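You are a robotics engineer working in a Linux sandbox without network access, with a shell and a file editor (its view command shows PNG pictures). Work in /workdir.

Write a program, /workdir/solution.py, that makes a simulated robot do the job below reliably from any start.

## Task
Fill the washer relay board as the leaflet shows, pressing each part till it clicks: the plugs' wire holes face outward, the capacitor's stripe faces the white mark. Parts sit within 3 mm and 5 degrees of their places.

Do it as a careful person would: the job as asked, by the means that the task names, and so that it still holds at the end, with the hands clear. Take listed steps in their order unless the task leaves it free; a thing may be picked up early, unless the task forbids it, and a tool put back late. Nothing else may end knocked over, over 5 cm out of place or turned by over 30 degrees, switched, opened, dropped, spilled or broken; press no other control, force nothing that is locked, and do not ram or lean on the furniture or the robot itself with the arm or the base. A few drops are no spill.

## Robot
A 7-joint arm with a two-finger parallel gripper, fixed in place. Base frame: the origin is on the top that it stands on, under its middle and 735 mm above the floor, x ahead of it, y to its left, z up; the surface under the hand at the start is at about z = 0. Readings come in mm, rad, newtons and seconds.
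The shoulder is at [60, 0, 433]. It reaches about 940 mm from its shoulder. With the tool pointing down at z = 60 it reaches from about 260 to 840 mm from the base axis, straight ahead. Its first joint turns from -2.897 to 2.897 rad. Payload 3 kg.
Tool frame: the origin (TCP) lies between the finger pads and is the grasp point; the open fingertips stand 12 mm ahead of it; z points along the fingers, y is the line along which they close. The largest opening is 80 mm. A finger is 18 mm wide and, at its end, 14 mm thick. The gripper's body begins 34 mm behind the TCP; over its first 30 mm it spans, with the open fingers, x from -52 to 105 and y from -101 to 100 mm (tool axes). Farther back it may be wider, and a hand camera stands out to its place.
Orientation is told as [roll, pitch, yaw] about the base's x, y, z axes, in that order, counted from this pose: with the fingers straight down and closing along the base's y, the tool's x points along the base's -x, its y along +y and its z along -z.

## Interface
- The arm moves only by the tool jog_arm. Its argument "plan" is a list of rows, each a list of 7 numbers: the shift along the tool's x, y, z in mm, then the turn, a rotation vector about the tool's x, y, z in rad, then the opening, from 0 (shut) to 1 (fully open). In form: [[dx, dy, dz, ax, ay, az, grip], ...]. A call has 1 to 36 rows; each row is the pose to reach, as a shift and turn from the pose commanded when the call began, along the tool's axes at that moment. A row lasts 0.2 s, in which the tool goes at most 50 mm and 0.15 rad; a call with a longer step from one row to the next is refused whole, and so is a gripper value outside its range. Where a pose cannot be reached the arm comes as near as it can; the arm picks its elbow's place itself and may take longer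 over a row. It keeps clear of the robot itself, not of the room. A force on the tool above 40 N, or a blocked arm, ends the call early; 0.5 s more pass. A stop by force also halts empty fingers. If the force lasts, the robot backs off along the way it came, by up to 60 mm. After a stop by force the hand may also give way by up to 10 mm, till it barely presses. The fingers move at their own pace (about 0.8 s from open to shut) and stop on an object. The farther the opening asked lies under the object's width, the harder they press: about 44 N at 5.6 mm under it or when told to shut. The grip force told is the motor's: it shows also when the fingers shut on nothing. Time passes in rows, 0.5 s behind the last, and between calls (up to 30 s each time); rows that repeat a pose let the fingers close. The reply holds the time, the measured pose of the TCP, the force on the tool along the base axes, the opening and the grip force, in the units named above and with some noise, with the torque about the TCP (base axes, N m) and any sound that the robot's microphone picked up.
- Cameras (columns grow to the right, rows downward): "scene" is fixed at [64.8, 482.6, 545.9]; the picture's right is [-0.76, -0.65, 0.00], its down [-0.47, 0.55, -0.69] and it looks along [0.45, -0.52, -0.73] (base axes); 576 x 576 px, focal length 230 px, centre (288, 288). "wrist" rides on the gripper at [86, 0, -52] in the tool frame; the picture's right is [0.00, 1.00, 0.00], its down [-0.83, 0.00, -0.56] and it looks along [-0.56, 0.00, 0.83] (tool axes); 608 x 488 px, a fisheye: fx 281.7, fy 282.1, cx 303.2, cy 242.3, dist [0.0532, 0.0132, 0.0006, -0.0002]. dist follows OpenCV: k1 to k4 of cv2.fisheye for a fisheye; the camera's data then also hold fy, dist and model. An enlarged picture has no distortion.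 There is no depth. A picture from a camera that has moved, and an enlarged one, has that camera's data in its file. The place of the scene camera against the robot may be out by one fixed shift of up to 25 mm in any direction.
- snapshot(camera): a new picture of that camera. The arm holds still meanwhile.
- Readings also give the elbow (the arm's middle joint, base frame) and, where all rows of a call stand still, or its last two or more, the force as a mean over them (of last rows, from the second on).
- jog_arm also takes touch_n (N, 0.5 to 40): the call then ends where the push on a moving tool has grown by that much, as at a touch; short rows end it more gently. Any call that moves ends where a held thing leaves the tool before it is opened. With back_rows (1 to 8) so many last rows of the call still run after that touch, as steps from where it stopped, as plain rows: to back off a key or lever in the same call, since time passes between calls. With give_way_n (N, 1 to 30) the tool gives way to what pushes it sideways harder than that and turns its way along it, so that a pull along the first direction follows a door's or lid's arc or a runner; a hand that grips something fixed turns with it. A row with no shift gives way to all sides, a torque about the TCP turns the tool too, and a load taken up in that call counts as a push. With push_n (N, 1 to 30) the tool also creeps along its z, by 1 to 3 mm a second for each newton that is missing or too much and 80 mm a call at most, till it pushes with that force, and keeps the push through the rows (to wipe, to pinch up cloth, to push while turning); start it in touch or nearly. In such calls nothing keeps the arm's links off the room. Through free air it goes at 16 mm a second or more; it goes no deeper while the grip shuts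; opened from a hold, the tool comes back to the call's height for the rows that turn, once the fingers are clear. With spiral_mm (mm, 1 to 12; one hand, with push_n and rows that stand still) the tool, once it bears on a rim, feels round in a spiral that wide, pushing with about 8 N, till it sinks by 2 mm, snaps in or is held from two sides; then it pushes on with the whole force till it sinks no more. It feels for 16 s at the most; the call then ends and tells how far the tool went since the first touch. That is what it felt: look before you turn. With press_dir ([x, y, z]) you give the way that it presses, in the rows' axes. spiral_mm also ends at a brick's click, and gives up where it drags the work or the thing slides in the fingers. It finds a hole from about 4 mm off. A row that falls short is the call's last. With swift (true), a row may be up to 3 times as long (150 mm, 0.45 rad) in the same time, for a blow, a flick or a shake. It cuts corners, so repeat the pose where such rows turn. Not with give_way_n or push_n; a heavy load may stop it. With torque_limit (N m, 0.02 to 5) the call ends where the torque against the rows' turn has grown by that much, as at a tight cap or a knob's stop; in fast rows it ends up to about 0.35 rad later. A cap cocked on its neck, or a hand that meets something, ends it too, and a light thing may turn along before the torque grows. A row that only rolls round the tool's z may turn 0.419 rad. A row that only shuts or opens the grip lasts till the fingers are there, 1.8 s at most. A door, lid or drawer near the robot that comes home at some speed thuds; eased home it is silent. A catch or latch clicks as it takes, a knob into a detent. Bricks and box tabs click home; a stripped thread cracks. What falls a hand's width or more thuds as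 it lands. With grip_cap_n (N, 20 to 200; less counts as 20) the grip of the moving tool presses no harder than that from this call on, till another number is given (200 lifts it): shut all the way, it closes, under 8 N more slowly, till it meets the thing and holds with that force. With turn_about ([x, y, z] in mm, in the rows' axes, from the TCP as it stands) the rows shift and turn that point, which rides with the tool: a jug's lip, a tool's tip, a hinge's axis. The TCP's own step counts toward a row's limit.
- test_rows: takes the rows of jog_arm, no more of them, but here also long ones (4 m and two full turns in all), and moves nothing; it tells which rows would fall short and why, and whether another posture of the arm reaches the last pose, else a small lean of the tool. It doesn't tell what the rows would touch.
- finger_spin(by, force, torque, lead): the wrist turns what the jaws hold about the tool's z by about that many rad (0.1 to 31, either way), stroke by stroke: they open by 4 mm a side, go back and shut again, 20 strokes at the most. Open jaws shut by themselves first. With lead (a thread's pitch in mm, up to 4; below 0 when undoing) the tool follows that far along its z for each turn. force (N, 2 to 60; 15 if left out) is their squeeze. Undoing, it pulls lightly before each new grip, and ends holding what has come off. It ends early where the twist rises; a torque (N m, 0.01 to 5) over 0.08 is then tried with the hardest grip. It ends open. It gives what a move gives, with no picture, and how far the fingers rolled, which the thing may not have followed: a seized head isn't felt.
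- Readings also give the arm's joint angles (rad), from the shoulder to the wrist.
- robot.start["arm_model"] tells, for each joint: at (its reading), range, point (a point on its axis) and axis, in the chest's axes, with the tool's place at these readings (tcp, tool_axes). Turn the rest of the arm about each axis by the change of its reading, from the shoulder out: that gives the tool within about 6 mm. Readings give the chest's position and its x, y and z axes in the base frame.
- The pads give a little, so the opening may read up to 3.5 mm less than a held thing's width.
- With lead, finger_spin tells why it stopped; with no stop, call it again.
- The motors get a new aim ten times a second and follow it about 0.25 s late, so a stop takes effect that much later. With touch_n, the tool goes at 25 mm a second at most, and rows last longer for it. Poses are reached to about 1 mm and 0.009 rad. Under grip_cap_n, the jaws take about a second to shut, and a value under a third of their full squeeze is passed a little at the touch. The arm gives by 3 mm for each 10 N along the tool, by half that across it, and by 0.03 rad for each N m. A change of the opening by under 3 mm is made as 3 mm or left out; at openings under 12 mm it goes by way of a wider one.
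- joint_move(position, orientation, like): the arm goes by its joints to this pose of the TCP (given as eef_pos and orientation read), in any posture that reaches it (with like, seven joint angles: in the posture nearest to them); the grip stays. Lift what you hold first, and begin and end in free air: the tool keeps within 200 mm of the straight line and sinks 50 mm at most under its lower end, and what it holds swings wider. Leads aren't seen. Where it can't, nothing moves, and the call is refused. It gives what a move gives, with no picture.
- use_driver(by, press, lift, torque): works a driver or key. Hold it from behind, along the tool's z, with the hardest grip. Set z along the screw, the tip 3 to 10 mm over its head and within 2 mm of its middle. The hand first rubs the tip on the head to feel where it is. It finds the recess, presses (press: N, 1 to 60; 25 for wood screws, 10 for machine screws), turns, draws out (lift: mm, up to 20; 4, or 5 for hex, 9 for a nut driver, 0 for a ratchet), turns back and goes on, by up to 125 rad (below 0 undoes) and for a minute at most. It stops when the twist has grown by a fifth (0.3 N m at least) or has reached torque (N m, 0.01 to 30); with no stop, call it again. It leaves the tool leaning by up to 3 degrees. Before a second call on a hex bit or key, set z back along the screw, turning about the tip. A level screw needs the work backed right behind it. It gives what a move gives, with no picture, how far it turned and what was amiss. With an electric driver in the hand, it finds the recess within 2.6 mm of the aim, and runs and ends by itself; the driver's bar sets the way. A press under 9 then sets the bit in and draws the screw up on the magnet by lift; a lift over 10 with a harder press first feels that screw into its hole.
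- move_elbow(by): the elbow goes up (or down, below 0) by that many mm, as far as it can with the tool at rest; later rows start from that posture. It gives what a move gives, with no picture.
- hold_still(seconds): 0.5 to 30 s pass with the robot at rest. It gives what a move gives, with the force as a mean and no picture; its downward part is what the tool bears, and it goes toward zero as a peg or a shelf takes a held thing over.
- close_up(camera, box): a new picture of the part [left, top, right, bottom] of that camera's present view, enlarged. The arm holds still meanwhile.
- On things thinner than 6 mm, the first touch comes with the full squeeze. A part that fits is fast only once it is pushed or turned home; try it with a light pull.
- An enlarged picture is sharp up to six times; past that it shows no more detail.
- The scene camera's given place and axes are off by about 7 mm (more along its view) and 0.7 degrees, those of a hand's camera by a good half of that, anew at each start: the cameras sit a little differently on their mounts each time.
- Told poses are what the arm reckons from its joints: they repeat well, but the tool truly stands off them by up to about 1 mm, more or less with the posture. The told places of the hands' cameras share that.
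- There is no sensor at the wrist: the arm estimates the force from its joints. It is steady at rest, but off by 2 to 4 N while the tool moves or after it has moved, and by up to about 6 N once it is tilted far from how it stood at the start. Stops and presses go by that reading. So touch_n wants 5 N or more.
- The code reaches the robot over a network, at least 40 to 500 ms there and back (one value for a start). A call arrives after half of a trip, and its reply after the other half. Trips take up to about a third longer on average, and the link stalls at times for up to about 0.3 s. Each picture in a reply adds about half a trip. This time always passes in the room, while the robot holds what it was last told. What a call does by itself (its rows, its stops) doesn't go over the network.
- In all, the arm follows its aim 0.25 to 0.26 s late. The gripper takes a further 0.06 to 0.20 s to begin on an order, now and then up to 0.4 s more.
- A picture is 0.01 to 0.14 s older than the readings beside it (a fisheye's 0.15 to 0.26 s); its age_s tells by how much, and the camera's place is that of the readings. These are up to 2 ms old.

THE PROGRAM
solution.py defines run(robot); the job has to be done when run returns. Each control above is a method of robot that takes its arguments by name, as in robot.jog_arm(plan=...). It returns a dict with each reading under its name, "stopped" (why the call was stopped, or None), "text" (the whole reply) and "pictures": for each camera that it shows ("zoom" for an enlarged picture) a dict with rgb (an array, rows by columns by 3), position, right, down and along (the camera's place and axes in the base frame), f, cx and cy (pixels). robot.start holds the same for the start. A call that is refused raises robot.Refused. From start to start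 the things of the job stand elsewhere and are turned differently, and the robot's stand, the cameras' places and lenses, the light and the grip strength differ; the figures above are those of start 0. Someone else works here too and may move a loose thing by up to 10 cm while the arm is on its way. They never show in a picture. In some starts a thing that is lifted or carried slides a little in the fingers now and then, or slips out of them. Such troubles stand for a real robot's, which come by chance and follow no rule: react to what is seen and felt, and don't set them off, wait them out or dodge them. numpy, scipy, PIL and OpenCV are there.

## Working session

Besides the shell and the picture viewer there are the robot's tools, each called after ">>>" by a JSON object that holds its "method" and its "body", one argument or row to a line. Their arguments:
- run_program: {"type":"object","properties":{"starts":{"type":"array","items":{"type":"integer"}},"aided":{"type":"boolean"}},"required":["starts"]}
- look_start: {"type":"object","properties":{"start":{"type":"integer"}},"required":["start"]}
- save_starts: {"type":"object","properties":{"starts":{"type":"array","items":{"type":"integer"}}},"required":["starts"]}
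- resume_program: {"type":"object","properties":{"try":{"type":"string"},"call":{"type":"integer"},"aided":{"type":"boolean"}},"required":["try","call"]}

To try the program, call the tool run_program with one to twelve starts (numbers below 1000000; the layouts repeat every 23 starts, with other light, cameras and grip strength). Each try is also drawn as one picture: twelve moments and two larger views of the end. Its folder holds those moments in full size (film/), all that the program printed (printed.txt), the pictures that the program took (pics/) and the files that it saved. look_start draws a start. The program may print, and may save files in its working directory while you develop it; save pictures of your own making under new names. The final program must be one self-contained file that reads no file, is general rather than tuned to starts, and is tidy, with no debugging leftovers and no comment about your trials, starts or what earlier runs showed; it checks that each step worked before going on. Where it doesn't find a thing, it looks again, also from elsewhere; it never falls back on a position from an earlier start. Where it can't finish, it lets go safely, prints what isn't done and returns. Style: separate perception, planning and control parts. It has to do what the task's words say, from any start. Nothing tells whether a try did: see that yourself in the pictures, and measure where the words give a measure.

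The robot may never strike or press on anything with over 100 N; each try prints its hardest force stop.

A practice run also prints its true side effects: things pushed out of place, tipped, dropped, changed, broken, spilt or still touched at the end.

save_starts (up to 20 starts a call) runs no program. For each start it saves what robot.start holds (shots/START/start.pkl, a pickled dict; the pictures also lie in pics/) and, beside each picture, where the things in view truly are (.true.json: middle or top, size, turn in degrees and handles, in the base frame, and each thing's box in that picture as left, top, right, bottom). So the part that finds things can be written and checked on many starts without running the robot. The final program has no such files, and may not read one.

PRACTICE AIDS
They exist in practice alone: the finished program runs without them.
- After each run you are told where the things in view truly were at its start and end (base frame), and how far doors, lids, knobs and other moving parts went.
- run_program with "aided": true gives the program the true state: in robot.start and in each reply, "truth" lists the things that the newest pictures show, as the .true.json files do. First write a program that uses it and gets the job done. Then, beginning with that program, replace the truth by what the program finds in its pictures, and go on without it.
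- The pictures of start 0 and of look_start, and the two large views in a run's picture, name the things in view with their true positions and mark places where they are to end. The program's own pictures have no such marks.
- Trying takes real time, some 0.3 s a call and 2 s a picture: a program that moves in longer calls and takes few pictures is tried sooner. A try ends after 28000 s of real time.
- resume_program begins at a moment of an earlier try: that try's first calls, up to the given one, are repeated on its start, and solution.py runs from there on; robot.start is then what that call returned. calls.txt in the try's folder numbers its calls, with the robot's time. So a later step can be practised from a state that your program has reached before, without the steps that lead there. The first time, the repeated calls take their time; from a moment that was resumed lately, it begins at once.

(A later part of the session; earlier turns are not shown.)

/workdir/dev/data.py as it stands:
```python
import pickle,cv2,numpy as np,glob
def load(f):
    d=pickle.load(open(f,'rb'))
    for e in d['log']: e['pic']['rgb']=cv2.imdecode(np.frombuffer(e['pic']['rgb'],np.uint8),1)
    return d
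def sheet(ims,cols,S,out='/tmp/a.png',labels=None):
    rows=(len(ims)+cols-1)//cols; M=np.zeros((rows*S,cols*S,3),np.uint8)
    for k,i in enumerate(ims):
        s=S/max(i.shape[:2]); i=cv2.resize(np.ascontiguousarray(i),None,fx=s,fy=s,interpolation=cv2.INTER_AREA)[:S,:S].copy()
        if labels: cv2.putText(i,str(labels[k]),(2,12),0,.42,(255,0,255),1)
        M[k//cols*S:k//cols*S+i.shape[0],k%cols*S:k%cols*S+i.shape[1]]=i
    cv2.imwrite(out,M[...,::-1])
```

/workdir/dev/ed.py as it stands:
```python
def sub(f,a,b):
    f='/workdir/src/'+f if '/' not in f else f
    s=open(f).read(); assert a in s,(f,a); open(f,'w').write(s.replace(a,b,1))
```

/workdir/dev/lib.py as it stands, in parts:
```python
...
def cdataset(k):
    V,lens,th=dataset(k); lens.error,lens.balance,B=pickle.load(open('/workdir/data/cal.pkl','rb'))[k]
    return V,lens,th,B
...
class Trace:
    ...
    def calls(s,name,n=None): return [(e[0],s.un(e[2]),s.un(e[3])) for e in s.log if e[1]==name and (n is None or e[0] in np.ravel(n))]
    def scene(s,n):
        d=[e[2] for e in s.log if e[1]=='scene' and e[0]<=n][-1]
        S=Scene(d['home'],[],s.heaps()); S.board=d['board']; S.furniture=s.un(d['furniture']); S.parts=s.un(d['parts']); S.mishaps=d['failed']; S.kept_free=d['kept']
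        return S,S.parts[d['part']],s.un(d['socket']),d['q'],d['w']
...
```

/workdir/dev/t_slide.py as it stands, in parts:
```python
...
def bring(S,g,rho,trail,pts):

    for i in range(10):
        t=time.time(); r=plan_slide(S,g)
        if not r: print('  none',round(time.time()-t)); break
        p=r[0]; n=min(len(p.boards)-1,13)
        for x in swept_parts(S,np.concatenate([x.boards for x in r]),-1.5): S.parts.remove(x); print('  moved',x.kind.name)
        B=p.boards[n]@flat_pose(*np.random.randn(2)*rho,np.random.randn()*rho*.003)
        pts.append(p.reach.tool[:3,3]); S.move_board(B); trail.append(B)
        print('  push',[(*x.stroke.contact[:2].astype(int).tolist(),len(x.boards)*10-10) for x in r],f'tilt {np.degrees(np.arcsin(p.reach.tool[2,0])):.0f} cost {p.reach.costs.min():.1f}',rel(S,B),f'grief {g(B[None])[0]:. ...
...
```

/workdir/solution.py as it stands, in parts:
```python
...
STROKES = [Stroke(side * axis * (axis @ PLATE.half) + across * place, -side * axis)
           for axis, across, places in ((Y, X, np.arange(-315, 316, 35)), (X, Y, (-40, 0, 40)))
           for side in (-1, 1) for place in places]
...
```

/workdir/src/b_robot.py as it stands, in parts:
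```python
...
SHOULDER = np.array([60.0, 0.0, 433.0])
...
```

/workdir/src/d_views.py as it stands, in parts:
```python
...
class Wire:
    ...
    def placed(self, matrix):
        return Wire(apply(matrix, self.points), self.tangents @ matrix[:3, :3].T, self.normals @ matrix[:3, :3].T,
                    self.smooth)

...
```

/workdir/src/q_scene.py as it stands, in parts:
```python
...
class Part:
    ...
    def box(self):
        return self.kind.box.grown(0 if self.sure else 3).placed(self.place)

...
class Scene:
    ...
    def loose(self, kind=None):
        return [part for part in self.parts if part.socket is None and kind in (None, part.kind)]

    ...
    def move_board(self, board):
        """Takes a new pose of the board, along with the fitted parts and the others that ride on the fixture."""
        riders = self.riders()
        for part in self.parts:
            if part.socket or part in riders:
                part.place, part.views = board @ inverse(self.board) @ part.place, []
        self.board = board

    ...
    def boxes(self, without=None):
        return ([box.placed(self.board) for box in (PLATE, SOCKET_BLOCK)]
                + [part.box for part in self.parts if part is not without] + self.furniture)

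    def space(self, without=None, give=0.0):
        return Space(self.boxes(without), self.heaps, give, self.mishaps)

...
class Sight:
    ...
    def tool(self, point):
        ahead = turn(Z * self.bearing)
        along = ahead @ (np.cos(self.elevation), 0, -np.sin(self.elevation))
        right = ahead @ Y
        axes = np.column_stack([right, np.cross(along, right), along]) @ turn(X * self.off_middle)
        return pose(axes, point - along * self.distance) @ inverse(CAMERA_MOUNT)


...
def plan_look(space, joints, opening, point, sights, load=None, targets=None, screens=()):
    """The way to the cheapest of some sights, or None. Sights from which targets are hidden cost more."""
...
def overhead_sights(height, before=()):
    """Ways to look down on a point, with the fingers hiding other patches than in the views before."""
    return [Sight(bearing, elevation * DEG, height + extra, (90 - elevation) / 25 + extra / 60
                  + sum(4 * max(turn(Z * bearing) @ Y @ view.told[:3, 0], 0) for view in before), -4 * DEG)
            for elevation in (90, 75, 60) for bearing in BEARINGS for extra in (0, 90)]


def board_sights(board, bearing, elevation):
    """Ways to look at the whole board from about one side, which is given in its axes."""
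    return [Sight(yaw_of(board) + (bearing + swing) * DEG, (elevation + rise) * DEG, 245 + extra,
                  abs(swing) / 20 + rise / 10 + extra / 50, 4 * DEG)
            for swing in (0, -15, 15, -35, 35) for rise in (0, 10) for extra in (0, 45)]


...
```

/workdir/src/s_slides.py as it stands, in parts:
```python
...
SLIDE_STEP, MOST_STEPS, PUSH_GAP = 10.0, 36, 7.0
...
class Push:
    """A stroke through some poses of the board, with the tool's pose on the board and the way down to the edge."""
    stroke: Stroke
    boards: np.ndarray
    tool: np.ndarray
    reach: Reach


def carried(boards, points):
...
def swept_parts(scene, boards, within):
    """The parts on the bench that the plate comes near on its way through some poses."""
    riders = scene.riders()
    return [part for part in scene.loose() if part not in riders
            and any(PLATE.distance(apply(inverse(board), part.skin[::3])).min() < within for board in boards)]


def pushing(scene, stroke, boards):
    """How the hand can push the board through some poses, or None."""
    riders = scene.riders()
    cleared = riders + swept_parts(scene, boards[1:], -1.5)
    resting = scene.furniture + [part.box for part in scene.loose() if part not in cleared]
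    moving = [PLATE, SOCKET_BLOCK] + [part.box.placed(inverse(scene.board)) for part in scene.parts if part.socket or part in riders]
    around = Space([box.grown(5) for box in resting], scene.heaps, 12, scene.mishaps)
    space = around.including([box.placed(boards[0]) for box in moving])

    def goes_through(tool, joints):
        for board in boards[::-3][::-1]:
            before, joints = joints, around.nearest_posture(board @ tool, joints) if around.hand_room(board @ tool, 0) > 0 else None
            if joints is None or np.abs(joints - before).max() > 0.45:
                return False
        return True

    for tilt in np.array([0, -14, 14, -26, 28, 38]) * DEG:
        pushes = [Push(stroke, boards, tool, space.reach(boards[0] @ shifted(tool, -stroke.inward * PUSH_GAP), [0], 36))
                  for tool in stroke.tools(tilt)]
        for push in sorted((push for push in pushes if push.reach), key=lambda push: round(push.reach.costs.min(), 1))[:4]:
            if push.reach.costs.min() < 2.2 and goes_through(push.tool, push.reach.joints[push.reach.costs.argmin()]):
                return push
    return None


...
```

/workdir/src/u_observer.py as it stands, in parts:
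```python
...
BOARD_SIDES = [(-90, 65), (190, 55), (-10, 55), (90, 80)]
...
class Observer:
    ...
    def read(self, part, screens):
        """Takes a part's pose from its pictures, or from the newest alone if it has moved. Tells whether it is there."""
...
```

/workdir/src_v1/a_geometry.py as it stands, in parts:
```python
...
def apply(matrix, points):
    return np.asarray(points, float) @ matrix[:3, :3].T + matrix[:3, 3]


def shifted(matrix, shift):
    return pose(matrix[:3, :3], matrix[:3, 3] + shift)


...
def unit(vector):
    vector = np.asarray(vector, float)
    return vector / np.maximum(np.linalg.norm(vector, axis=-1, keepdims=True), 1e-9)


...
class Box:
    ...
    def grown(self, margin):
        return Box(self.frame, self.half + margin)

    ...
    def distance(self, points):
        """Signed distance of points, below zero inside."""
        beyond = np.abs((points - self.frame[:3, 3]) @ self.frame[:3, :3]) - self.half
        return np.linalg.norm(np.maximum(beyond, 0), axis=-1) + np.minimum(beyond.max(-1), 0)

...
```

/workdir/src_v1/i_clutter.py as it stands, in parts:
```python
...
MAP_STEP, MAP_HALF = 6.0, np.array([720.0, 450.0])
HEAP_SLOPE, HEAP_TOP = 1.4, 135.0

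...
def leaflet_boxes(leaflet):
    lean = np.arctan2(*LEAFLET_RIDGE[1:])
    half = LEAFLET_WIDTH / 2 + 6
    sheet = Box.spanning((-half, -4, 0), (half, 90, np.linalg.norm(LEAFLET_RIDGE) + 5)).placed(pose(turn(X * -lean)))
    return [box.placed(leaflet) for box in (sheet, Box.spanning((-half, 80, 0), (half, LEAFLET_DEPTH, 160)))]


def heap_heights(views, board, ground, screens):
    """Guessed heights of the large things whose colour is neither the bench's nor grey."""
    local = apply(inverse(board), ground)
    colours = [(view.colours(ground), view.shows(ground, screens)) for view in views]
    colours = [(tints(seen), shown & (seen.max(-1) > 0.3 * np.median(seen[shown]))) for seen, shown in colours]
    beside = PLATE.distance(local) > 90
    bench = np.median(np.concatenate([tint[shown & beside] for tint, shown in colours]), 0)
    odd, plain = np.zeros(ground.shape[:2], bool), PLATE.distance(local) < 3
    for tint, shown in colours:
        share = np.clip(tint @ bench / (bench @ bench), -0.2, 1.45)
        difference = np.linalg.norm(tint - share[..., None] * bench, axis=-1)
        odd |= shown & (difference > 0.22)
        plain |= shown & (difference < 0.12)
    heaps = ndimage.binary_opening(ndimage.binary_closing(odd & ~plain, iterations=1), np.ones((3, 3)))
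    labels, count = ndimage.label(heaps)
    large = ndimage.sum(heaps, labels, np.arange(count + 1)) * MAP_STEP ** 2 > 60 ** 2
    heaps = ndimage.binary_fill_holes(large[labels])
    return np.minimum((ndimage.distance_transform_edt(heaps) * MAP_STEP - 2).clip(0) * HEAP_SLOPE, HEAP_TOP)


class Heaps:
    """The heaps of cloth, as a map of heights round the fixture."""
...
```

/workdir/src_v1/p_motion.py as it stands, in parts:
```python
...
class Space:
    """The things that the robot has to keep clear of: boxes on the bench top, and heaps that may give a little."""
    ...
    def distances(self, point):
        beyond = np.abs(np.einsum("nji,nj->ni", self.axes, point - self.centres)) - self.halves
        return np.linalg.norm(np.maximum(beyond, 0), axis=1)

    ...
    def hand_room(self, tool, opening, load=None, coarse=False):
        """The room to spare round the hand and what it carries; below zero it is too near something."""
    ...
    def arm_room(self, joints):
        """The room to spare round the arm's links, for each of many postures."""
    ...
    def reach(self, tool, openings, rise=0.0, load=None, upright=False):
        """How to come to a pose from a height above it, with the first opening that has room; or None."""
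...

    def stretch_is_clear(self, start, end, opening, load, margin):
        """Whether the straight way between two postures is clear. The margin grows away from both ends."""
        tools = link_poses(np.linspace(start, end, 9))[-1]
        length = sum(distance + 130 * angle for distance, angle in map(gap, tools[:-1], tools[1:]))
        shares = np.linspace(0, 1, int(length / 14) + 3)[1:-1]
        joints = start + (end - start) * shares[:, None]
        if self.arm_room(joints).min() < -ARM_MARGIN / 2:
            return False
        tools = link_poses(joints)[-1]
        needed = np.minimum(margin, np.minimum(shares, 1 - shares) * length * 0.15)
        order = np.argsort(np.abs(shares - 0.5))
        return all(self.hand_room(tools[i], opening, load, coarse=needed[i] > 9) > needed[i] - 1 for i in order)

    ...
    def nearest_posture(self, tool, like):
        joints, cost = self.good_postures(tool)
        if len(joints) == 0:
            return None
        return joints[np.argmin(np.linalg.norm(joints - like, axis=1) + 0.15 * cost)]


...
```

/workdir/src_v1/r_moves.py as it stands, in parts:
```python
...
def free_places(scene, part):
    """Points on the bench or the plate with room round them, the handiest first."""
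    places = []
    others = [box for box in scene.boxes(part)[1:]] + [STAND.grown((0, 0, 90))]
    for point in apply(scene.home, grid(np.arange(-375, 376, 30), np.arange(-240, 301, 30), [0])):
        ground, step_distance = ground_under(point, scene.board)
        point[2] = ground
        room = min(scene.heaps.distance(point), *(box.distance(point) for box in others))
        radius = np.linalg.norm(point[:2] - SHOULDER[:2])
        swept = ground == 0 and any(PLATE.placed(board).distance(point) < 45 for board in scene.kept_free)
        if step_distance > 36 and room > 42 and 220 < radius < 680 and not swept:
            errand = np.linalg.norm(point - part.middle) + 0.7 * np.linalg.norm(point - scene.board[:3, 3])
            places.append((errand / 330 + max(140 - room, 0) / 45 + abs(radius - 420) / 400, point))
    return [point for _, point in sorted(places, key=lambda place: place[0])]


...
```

View /tmp/a.png

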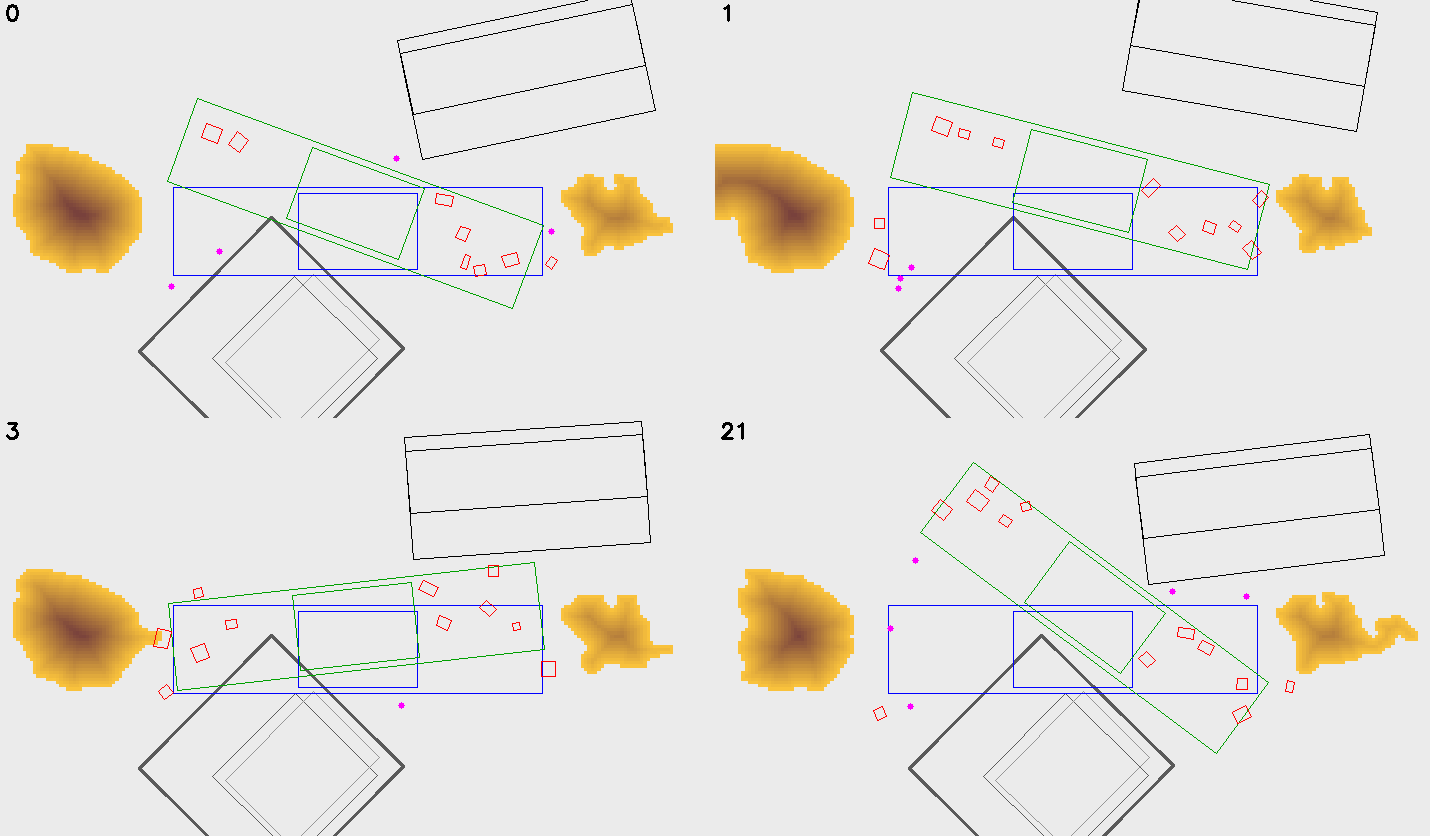

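```bash
cd /workdir && cat dev/mkscenes.py; cat > /tmp/e1.py <<'E'
exec(open('dev/ed.py').read())
f='src/i_clutter.py'
sub(f,'''    return np.minimum((ndimage.distance_transform_edt(heaps) * MAP_STEP - 2).clip(0) * HEAP_SLOPE, HEAP_TOP)
''','''    bulk = ndimage.binary_opening(heaps, cv2.getStructuringElement(cv2.MORPH_ELLIPSE, (9, 9)))
    return np.clip((ndimage.distance_transform_edt(bulk) * MAP_STEP - 2) * HEAP_SLOPE, FRINGE_TOP * heaps, HEAP_TOP)
''')
sub(f,"HEAP_SLOPE, HEAP_TOP = 1.4, 135.0","HEAP_SLOPE, HEAP_TOP, FRINGE_TOP = 1.4, 135.0, 5.0")
sub(f,'''"""Guessed heights of the large things whose colour is neither the bench's nor grey."""''','''"""Guessed heights of the large things whose colour is neither the bench's nor grey. Narrow fringes lie low."""''')
E
python3 /tmp/e1.py; export OMP_NUM_THREADS=1 OPENBLAS_NUM_THREADS=1; time python3 dev/mkscenes.py | tail -3
```

```text
exec(open('/workdir/dev/lib.py').read())
R=pickle.load(open('/tmp/loc_near.pkl','rb')); out={}
for k in range(int(sys.argv[1]),23,2):
    V,lens,th,B=cdataset(k); vs=V['over']+V.get('map',[])+V['station']
    L=find_leaflet(vs,B); fb=leaflet_boxes(L); H=Heaps(vs,B,fb); parts=[]
    for t in th:
        if t['name'] not in NAMES: continue
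        kind=NAMES[t['name']]; P=np.array(t['centre'],float)
        ok=lambda m:[v for v in V.get(m+':'+t['name'],[]) if np.linalg.norm(v.P-P)<6 and v.shows(P+grid((-8,8),(-8,8),[0])).mean()>.7 and v.rgb.std()>12 and not H.hides(P[None],v.eye)[0] and not any(Box.spanning(*b).placed(B).hides(P[None],v.eye)[0] for b in [((-600,-60,0),(-385,160,125))])]
        near=ok('near'); far=ok('far')[:1]; use=near if len(near)>1 else near+far
        if not use: print(k,t['name'],'unseen'); T=pose(turn(Z*t['yaw']*DEG)@turn(X*t['tilt']*DEG),P)
        else:
            T,sc=locate(kind,use,P,3,B); T,a,b=orient(kind,near+far,T); tilt=np.degrees(np.arccos(T[2,2]))
            if abs(tilt-t['tilt'])>6 or np.abs(T[:3,3]-P).max()>2.5: print(k,t['name'],round(tilt),t['tilt'],(T[:3,3]-P).round(1),round(sc,2),len(near),len(far))
        parts.append((KINDS.index(kind),T))
    H.distances=H.distances.astype(np.float16)
    pickle.dump((B,L,vars(H),parts),open(f'/workdir/data/scene{k}.pkl','wb'))Traceback (most recent call last):
  File "/workdir/dev/mkscenes.py", line 3, in <module>
    for k in range(int(sys.argv[1]),23,2):
                       ~~~~~~~~^^^
IndexError: list index out of range

real	0m1.299s
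user	0m0.559s
sys	0m0.105s
```

```bash
cd /workdir && cat > dev/mkheaps.py <<'E'
exec(open('/workdir/dev/lib.py').read())
for k in range(int(sys.argv[1]),23,2):
    V,lens,th,B=cdataset(k); vs=V['over']+V.get('map',[])+V['station']
    B,L,h,parts=pickle.load(open(f'/workdir/data/scene{k}.pkl','rb'))
    H=Heaps(vs,B,leaflet_boxes(L)); H.distances=H.distances.astype(np.float16)
    pickle.dump((B,L,vars(H),parts),open(f'/workdir/data/scene{k}.pkl','wb'))
E
export OMP_NUM_THREADS=1 OPENBLAS_NUM_THREADS=1; (python3 dev/mkheaps.py 0 & python3 dev/mkheaps.py 1; wait); 
(python3 dev/t_slide.py 2 3 0 > /tmp/s1.txt 2>&1 &  python3 dev/t_slide.py 2 21 3 > /tmp/s2.txt 2>&1; wait); cat /tmp/s1.txt /tmp/s2.txt
```

```text
3 False
  moved cube relay
  push [(70, -80, 50)] tilt 0 cost 0.7 (-2,40,7) grief 7.6 rooms [[12.  8. 47.]] 23
  none 14
   0 -12 0 0 X 0 0 X 0 0 0 38
  back
  push [(70, 80, 50)] tilt 0 cost 0.2 (4,-1,-0) grief 0.0 rooms [[12. 72. 21.]] 8
  none 4
0 False
  moved cube relay
  moved cube relay
  moved buzzer
  moved white plug
  push [(335, 0, 20), (-315, -80, 110)] tilt 0 cost 0.2 (-16,1,-0) grief 8.9 rooms [[12. 36. 25.]] 11
  push [(-315, -80, 110)] tilt 38 cost 0.6 (-14,58,-10) grief 2.0 rooms [[12.  1. 93.]] 15
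  push [(70, 80, 40), (-245, -80, 60)] tilt -14 cost 0.4 (-19,24,-15) grief 4.0 rooms [[12. 44. 63.]] 19
  push [(-245, -80, 60)] tilt -14 cost 0.2 (-6,58,-21) grief 0.0 rooms [[ 12.  18. 101.]] 13
  none 5
   0 0 0 0 0 0 0 -12 0 0 0 0
  back
  push [(105, -80, 20), (-210, 80, 130)] tilt 0 cost 0.4 (-2,74,-19) grief 10.6 rooms [[ 12.  -0. 117.]] 17
  push [(-210, 80, 130)] tilt 0 cost 0.2 (-17,-5,-6) grief 2.1 rooms [[12. 54. 27.]] 13
  none 8
21 False
  push [(315, 80, 40), (-315, -80, 150)] tilt 0 cost 0.2 (-1,-22,-3) grief 12.8 rooms [[12. 53.  0.]] 7
  push [(-315, -80, 150)] tilt -14 cost 0.8 (8,47,-15) grief 6.4 rooms [[12.  9. 65.]] 6
  push [(175, 80, 70), (-140, -80, 120)] tilt -14 cost 0.4 (-4,2,-23) grief 10.3 rooms [[12. 69.  9.]] 9
  push [(-315, -80, 160)] tilt 0 cost 0.2 (28,60,-34) grief 2.7 rooms [[12. 16. 55.]] 11
  push [(-210, -80, 30)] tilt 0 cost 0.2 (42,80,-37) grief 0.0 rooms [[12. -5. 72.]] 12
  none 9
   0 0 0 0 0 0 0 -12 0 0 0 -12
  back
  push [(-210, 80, 160), (245, -80, 50)] tilt 0 cost 0.2 (0,11,-25) grief 8.2 rooms [[12. 62. 16.]] 16
  push [(280, -80, 70), (-245, 80, 100)] tilt 38 cost 0.3 (15,43,-18) grief 7.9 rooms [[12. 16. 60.]] 17
  push [(-245, 80, 110), (245, -80, 40)] tilt 0 cost 0.2 (-1,-22,-8) grief 3.0 rooms [[12. 64. -1.]] 14
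  push [(175, -80, 40)] tilt 38 cost 1.1 (0,5,-3) grief 0.4 rooms [[12. 27. 27.]] 9
  none 5
3 False
  moved cube relay
  push [(70, -80, 50)] tilt 0 cost 0.7 (1,40,6) grief 7.8 rooms [[12. 10. 48.]] 42
  moved transformer
  moved buzzer
  moved white plug
  push [(335, 0, 40), (-280, -80, 60)] tilt 0 cost 0.2 (-37,34,6) grief 7.7 rooms [[ 7. 14. 47.]] 12
  push [(315, 80, 110), (-280, -80, 170)] tilt 38 cost 0.4 (-35,-23,-3) grief 10.7 rooms [[  7. 101.   3.]] 12
  push [(-280, -80, 170)] tilt 38 cost 0.8 (-24,47,-15) grief 2.6 rooms [[12. 52. 83.]] 9
  push [(-280, -80, 40)] tilt 0 cost 0.2 (-17,70,-18) grief 0.0 rooms [[ 12.  33. 107.]] 18
  none 8
   0 0 0 0 0 0 0 -12 0 0 0 0
  back
  push [(175, -80, 40), (-105, 80, 120)] tilt 0 cost 0.2 (-12,95,-15) grief 12.1 rooms [[ 12.   3. 132.]] 22
  push [(-140, 80, 130)] tilt 0 cost 0.2 (-22,2,1) grief 1.8 rooms [[ 7. 67. 23.]] 10
  none 7
```

```bash
cd /workdir && cat > /tmp/e1.py <<'E'
exec(open('dev/ed.py').read())
f='src/s_slides.py'
sub(f,'''    tool: np.ndarray
    reach: Reach
''','''    tool: np.ndarray
    reach: Reach
    in_the_way: list
''')
sub(f,'''def pushing(scene, stroke, boards):
    """How the hand can push the board through some poses, or None."""
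    riders = scene.riders()
    cleared = riders + swept_parts(scene, boards[1:], -1.5)
    resting = scene.furniture + [part.box for part in scene.loose() if part not in cleared]
''','''def pushing(scene, stroke, boards):
    """How the hand can push the board through some poses once some parts are cleared away, or None."""
    riders, swept = scene.riders(), swept_parts(scene, boards[1:], -1.5)
    fingers = apply(boards[0], stroke.contact - 16 * stroke.inward)
    in_the_way = [part for part in scene.loose() if part in swept or part not in riders and part.box.distance(fingers) < 28]
    resting = scene.furniture + [part.box for part in scene.loose() if part not in riders + in_the_way]
''')
sub(f,'''space.reach(boards[0] @ shifted(tool, -stroke.inward * PUSH_GAP), [0], 36))
''','''space.reach(boards[0] @ shifted(tool, -stroke.inward * PUSH_GAP), [0], 36), in_the_way)
''')
sub(f,'''    """A stroke through some poses of the board, with the tool's pose on the board and the way down to the edge."""''','''    """A stroke through some poses of the board, the tool's pose on the board, and the way down to the edge."""''')
sub('src/r_moves.py',"PLATE.placed(board).distance(point) < 45","PLATE.placed(board).distance(point) < 62")
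sub('dev/t_slide.py',"for x in swept_parts(S,np.concatenate([x.boards for x in r]),-1.5):","for x in dict.fromkeys(sum((x.in_the_way for x in r),[])):")
E
python3 /tmp/e1.py
export OMP_NUM_THREADS=1 OPENBLAS_NUM_THREADS=1
(python3 dev/t_slide.py 2 3 0 1 > /tmp/s1.txt 2>&1 &  python3 dev/t_slide.py 2 21 3 6 > /tmp/s2.txt 2>&1; wait); cat /tmp/s1.txt /tmp/s2.txt
```

```text
3 False
  moved transformer
  moved heater relay
  moved cube relay
  moved buzzer
  push [(-335, 0, 40), (0, -80, 70)] tilt 0 cost 0.3 (39,0,0) grief 7.9 rooms [[ 7. 70. 22.]] 34
  push [(0, -80, 40), (-315, -80, 60)] tilt -14 cost 0.4 (39,35,-0) grief 3.9 rooms [[ 7. 36. 58.]] 11
  push [(-315, -80, 60)] tilt 38 cost 0.4 (38,69,-5) grief 0.3 rooms [[  7.   7. 104.]] 11
  none 5
   0 0 0 0 0 0 0 -12 0 0 0 0
  back
  push [(0, 80, 70)] tilt 0 cost 0.3 (33,-4,-5) grief 3.6 rooms [[12. 80. 31.]] 18
  push [(335, 0, 30)] tilt 0 cost 0.2 (-2,2,-6) grief 1.1 rooms [[12. 78. 34.]] 19
  none 10
0 False
  moved cube relay
  moved white plug
  moved cube relay
  moved buzzer
  push [(335, 0, 20), (-315, -80, 110)] tilt 0 cost 0.2 (-18,-1,0) grief 9.2 rooms [[12. 37. 21.]] 9
  push [(-315, -80, 110)] tilt 38 cost 0.8 (-13,54,-9) grief 2.4 rooms [[12.  2. 89.]] 9
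  push [(70, 80, 40), (-210, -80, 60)] tilt -14 cost 0.4 (-20,22,-14) grief 4.4 rooms [[12. 45. 60.]] 13
  push [(-210, -80, 60)] tilt 38 cost 0.2 (-13,57,-19) grief 0.3 rooms [[12. 19. 98.]] 18
  none 8
   0 0 0 0 0 0 0 -12 0 0 0 -12
  back
  push [(140, -80, 20), (-210, 80, 120)] tilt 0 cost 0.3 (-5,70,-17) grief 9.7 rooms [[ 12.   1. 111.]] 27
  push [(-210, 80, 120)] tilt 0 cost 0.2 (-22,-3,-5) grief 2.3 rooms [[12. 51. 27.]] 13
  none 10
1 False
  moved buzzer
  push [(-315, -80, 20), (-280, -80, 150)] tilt -14 cost 0.7 (-1,12,-1) grief 8.3 rooms [[ 12. 114.  37.]] 11
  push [(-280, -80, 150)] tilt -14 cost 0.3 (5,82,-13) grief 1.2 rooms [[ 12.  95. 113.]] 19
  push [(-280, -80, 20)] tilt 0 cost 0.2 (8,94,-15) grief 0.0 rooms [[ 12.  84. 125.]] 23
  none 8
   0 0 0 0 0 0 0 -12 0 0 0 0
  back
  push [(-70, 80, 110)] tilt 0 cost 0.2 (-3,4,-1) grief 0.0 rooms [[ 12. 122.  29.]] 22
  none 4
21 False
  moved white plug
  push [(315, 80, 40), (-315, -80, 150)] tilt 0 cost 0.2 (-2,-22,-3) grief 12.8 rooms [[12. 53.  0.]] 9
  push [(-315, -80, 150)] tilt 0 cost 0.5 (10,46,-14) grief 6.4 rooms [[12.  7. 65.]] 6
  push [(140, 80, 70), (-315, -80, 170)] tilt 38 cost 0.4 (-11,-4,-22) grief 11.0 rooms [[12. 75.  3.]] 12
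  push [(-245, -80, 160)] tilt 0 cost 0.3 (21,65,-34) grief 2.8 rooms [[12. 16. 55.]] 9
  push [(-175, -80, 30)] tilt 0 cost 0.2 (35,79,-37) grief 0.4 rooms [[12.  0. 66.]] 11
  none 5
   0 0 0 0 0 0 0 0 0 0 -12 -12
  back
  push [(-245, 80, 160), (280, -80, 50)] tilt 0 cost 0.8 (-7,15,-25) grief 8.5 rooms [[12. 62. 16.]] 12
  push [(280, -80, 70), (-210, 80, 100)] tilt 38 cost 0.2 (6,51,-19) grief 8.4 rooms [[12. 12. 64.]] 9
  push [(-175, 80, 110), (210, -80, 40)] tilt 0 cost 0.2 (-11,-21,-7) grief 2.9 rooms [[12. 62. -0.]] 11
  push [(210, -80, 40)] tilt -14 cost 0.5 (-10,6,-3) grief 0.8 rooms [[12. 26. 28.]] 6
  none 3
3 False
  moved transformer
  moved heater relay
  moved cube relay
  moved buzzer
  push [(-335, 0, 40), (0, -80, 70)] tilt 0 cost 0.3 (36,-2,0) grief 8.4 rooms [[ 7. 73. 20.]] 24
  push [(315, -80, 20), (0, -80, 60)] tilt 0 cost 0.2 (35,9,2) grief 7.6 rooms [[12. 59. 27.]] 14
  push [(0, -80, 40), (-315, -80, 40)] tilt -14 cost 0.2 (35,51,2) grief 3.5 rooms [[ 7. 17. 68.]] 14
  push [(210, 80, 40), (-315, -80, 70)] tilt -14 cost 0.3 (36,26,-2) grief 4.7 rooms [[ 7. 46. 53.]] 14
  push [(-315, -80, 70)] tilt 38 cost 0.3 (39,62,-8) grief 0.0 rooms [[  6.  17. 102.]] 19
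  none 4
   0 0 0 0 0 0 0 -12 0 0 0 0
  back
  push [(-70, 80, 70), (335, 0, 30)] tilt 0 cost 0.2 (37,4,1) grief 3.7 rooms [[ 7. 66. 24.]] 26
  push [(335, 0, 30)] tilt 0 cost 0.2 (9,2,1) grief 0.2 rooms [[12. 68. 23.]] 8
  none 3
6 False
  moved capacitor
  moved buzzer
  push [(-315, -80, 180)] tilt -14 cost 0.4 (10,67,-11) grief 2.3 rooms [[12. 66. 99.]] 16
  push [(-175, -80, 30)] tilt 38 cost 0.2 (10,85,-14) grief 0.5 rooms [[ 12.  64. 117.]] 24
  none 8
   0 0 0 0 0 0 0 12 0 0 0 0
  back
  push [(-70, 80, 100)] tilt 0 cost 0.2 (-4,4,-2) grief 0.0 rooms [[12. 81. 28.]] 22
  none 5
```

```bash
cd /workdir && cat > /tmp/e1.py <<'E'
exec(open('dev/ed.py').read())
f='src/p_motion.py'
sub(f,'''    def stretch_is_clear(''','''    def way_out(self, tool, opening):
        """The shortest upward shift that takes the hand from a tight place into free air, or None."""
        outward, bare = unit([*(tool[:2, 3] - SHOULDER[:2]), 0]), Space([])
        least = min(bare.hand_room(tool, opening), 0) - 1
        for length, way in itertools.product((20, 45, 70, 100), unit([Z, Z + outward, -tool[:3, 2], Z + 3 * outward])):
            if self.hand_room(shifted(tool, way * length), opening) > 4 and all(
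                    bare.hand_room(shifted(tool, way * length * share), opening) > least for share in (0.25, 0.5, 0.75)):
                return way * length
        return None

    def stretch_is_clear(''')
E
python3 /tmp/e1.py; cat > /tmp/v2.py <<'E'
exec(open('/workdir/dev/lib.py').read())
T=Trace('017_start138'); S,*_=T.scene(529)
print(open(T.dir+'/calls.txt').read().split('\n')[528:540])
st=[s for s in STROKES if tuple(s.contact[:2])==(-70,80)][0]
boards=S.board@st.course[:8]; p=pushing(S,st,boards); print(p.reach.tool, p.reach.back)
S.move_board(boards[-1]); tool=shifted(boards[-1]@p.tool,p.reach.back-boards[-1][:3,:3]@st.inward*7); print(tool)
for g in (0,24):
    sp=Space([b.grown(g) for b in S.boxes()],S.heaps,-g); print(g,sp.hand_room(tool,0),sp.way_out(tool,0), Space([]).hand_room(tool,0))
    q=S.space().nearest_posture(tool,p.reach.joints[p.reach.costs.argmin()]); print(q,sp.arm_room(q[None]))
    mid=apply(S.board,Z*27)
    print([plan_look(sp,q,0,mid,board_sights(S.board,*side)) is not None for side in BOARD_SIDES])
print(plan_look(S.space(),q,0,mid,overhead_sights(430)))
E
python3 /tmp/v2.py; grep -A12 "^529" runs/017_start138/printed.txt | cut -c1-200
```

```text
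['529 912.3 s close_up', '530 936.6 s jog_arm', '531 938.6 s joint_move', '532 940.8 s joint_move', '533 943.0 s jog_arm', '534 947.3 s jog_arm', '535 948.8 s jog_arm', '536 956.8 s jog_arm', '']
[[  0.931   0.364   0.    341.943]
 [  0.364  -0.931   0.    185.672]
 [  0.      0.     -1.     15.2  ]
 [  0.      0.      0.      1.   ]] [ 0.  0. 36.]
[[  0.867   0.498   0.    273.62 ]
 [  0.498  -0.867   0.    168.778]
 [  0.      0.     -1.     51.2  ]
 [  0.      0.      0.      1.   ]]
0 21.36055053467757 [ 0.  0. 20.] 37.0
[ 0.884  0.62  -0.002  2.523  2.43   0.002  1.072] [95.343]
[True, True, True, True]
24 -6.3000000000000425 [ 0.  0. 20.] 37.0
[ 0.884  0.62  -0.002  2.523  2.43   0.002  1.072] [68.644]
[True, True, True, True]
[array([ 0.999,  0.395, -0.378,  2.683,  1.688,  0.833, -0.028]), array([ 0.396, -0.603, -0.046,  2.772, -0.018,  1.5  ,  0.022])]
529 read_part cube relay v[526, 529] 0.68 SURE (102.4 466.5 11.1) tilt 180 yaw -2.8 | true cube rela d(-0.6 -1.5 0.1) tilt 180 yaw 177.0 
529 plan_slide [(-70, 80, 70, '0'), (280, -80, 110, '0')] grief 9.1 [25s]
534     jog_arm {'touch_n': 37.0} [270.3, 166.2, 16.8] F [12.9, 5.6, -0.5] w 0.0   
Trouble: the board was not found again.
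Trouble: the board was not found again.
536     jog_arm {'touch_n': 20} [275.6, 169.5, 112.2] F [0.1, 0.9, 0.4] w 0.0   
Not done: C1, T1, K4, HS, K1, K2, K3, F1, BZ, J3, J2, J1
536 real 2686 cpu 311 robot 956.8 MB 347
```

```bash
cd /workdir && ls runs/017_start138/film runs/017_start138/pics | tail -22 | head -40; tail -5 runs/017_start138/calls.txt; python3 -c "
import cv2;i=cv2.imread('runs/017_start138/film.png');print(i.shape);cv2.imwrite('/tmp/a.png',i[i.shape[0]//2:])"
```

```text
537_zoom.json
537_zoom.png
540_zoom.json
540_zoom.png
546_zoom.json
546_zoom.png
552_zoom.json
552_zoom.png
558_zoom.json
558_zoom.png
561_zoom.json
561_zoom.png
565_zoom.json
565_zoom.png
570_zoom.json
570_zoom.png
574_zoom.json
574_zoom.png
578_zoom.json
578_zoom.png
581_zoom.json
581_zoom.png
532 940.8 s joint_move
533 943.0 s jog_arm
534 947.3 s jog_arm
535 948.8 s jog_arm
536 956.8 s jog_arm
(1000, 1280, 3)
```

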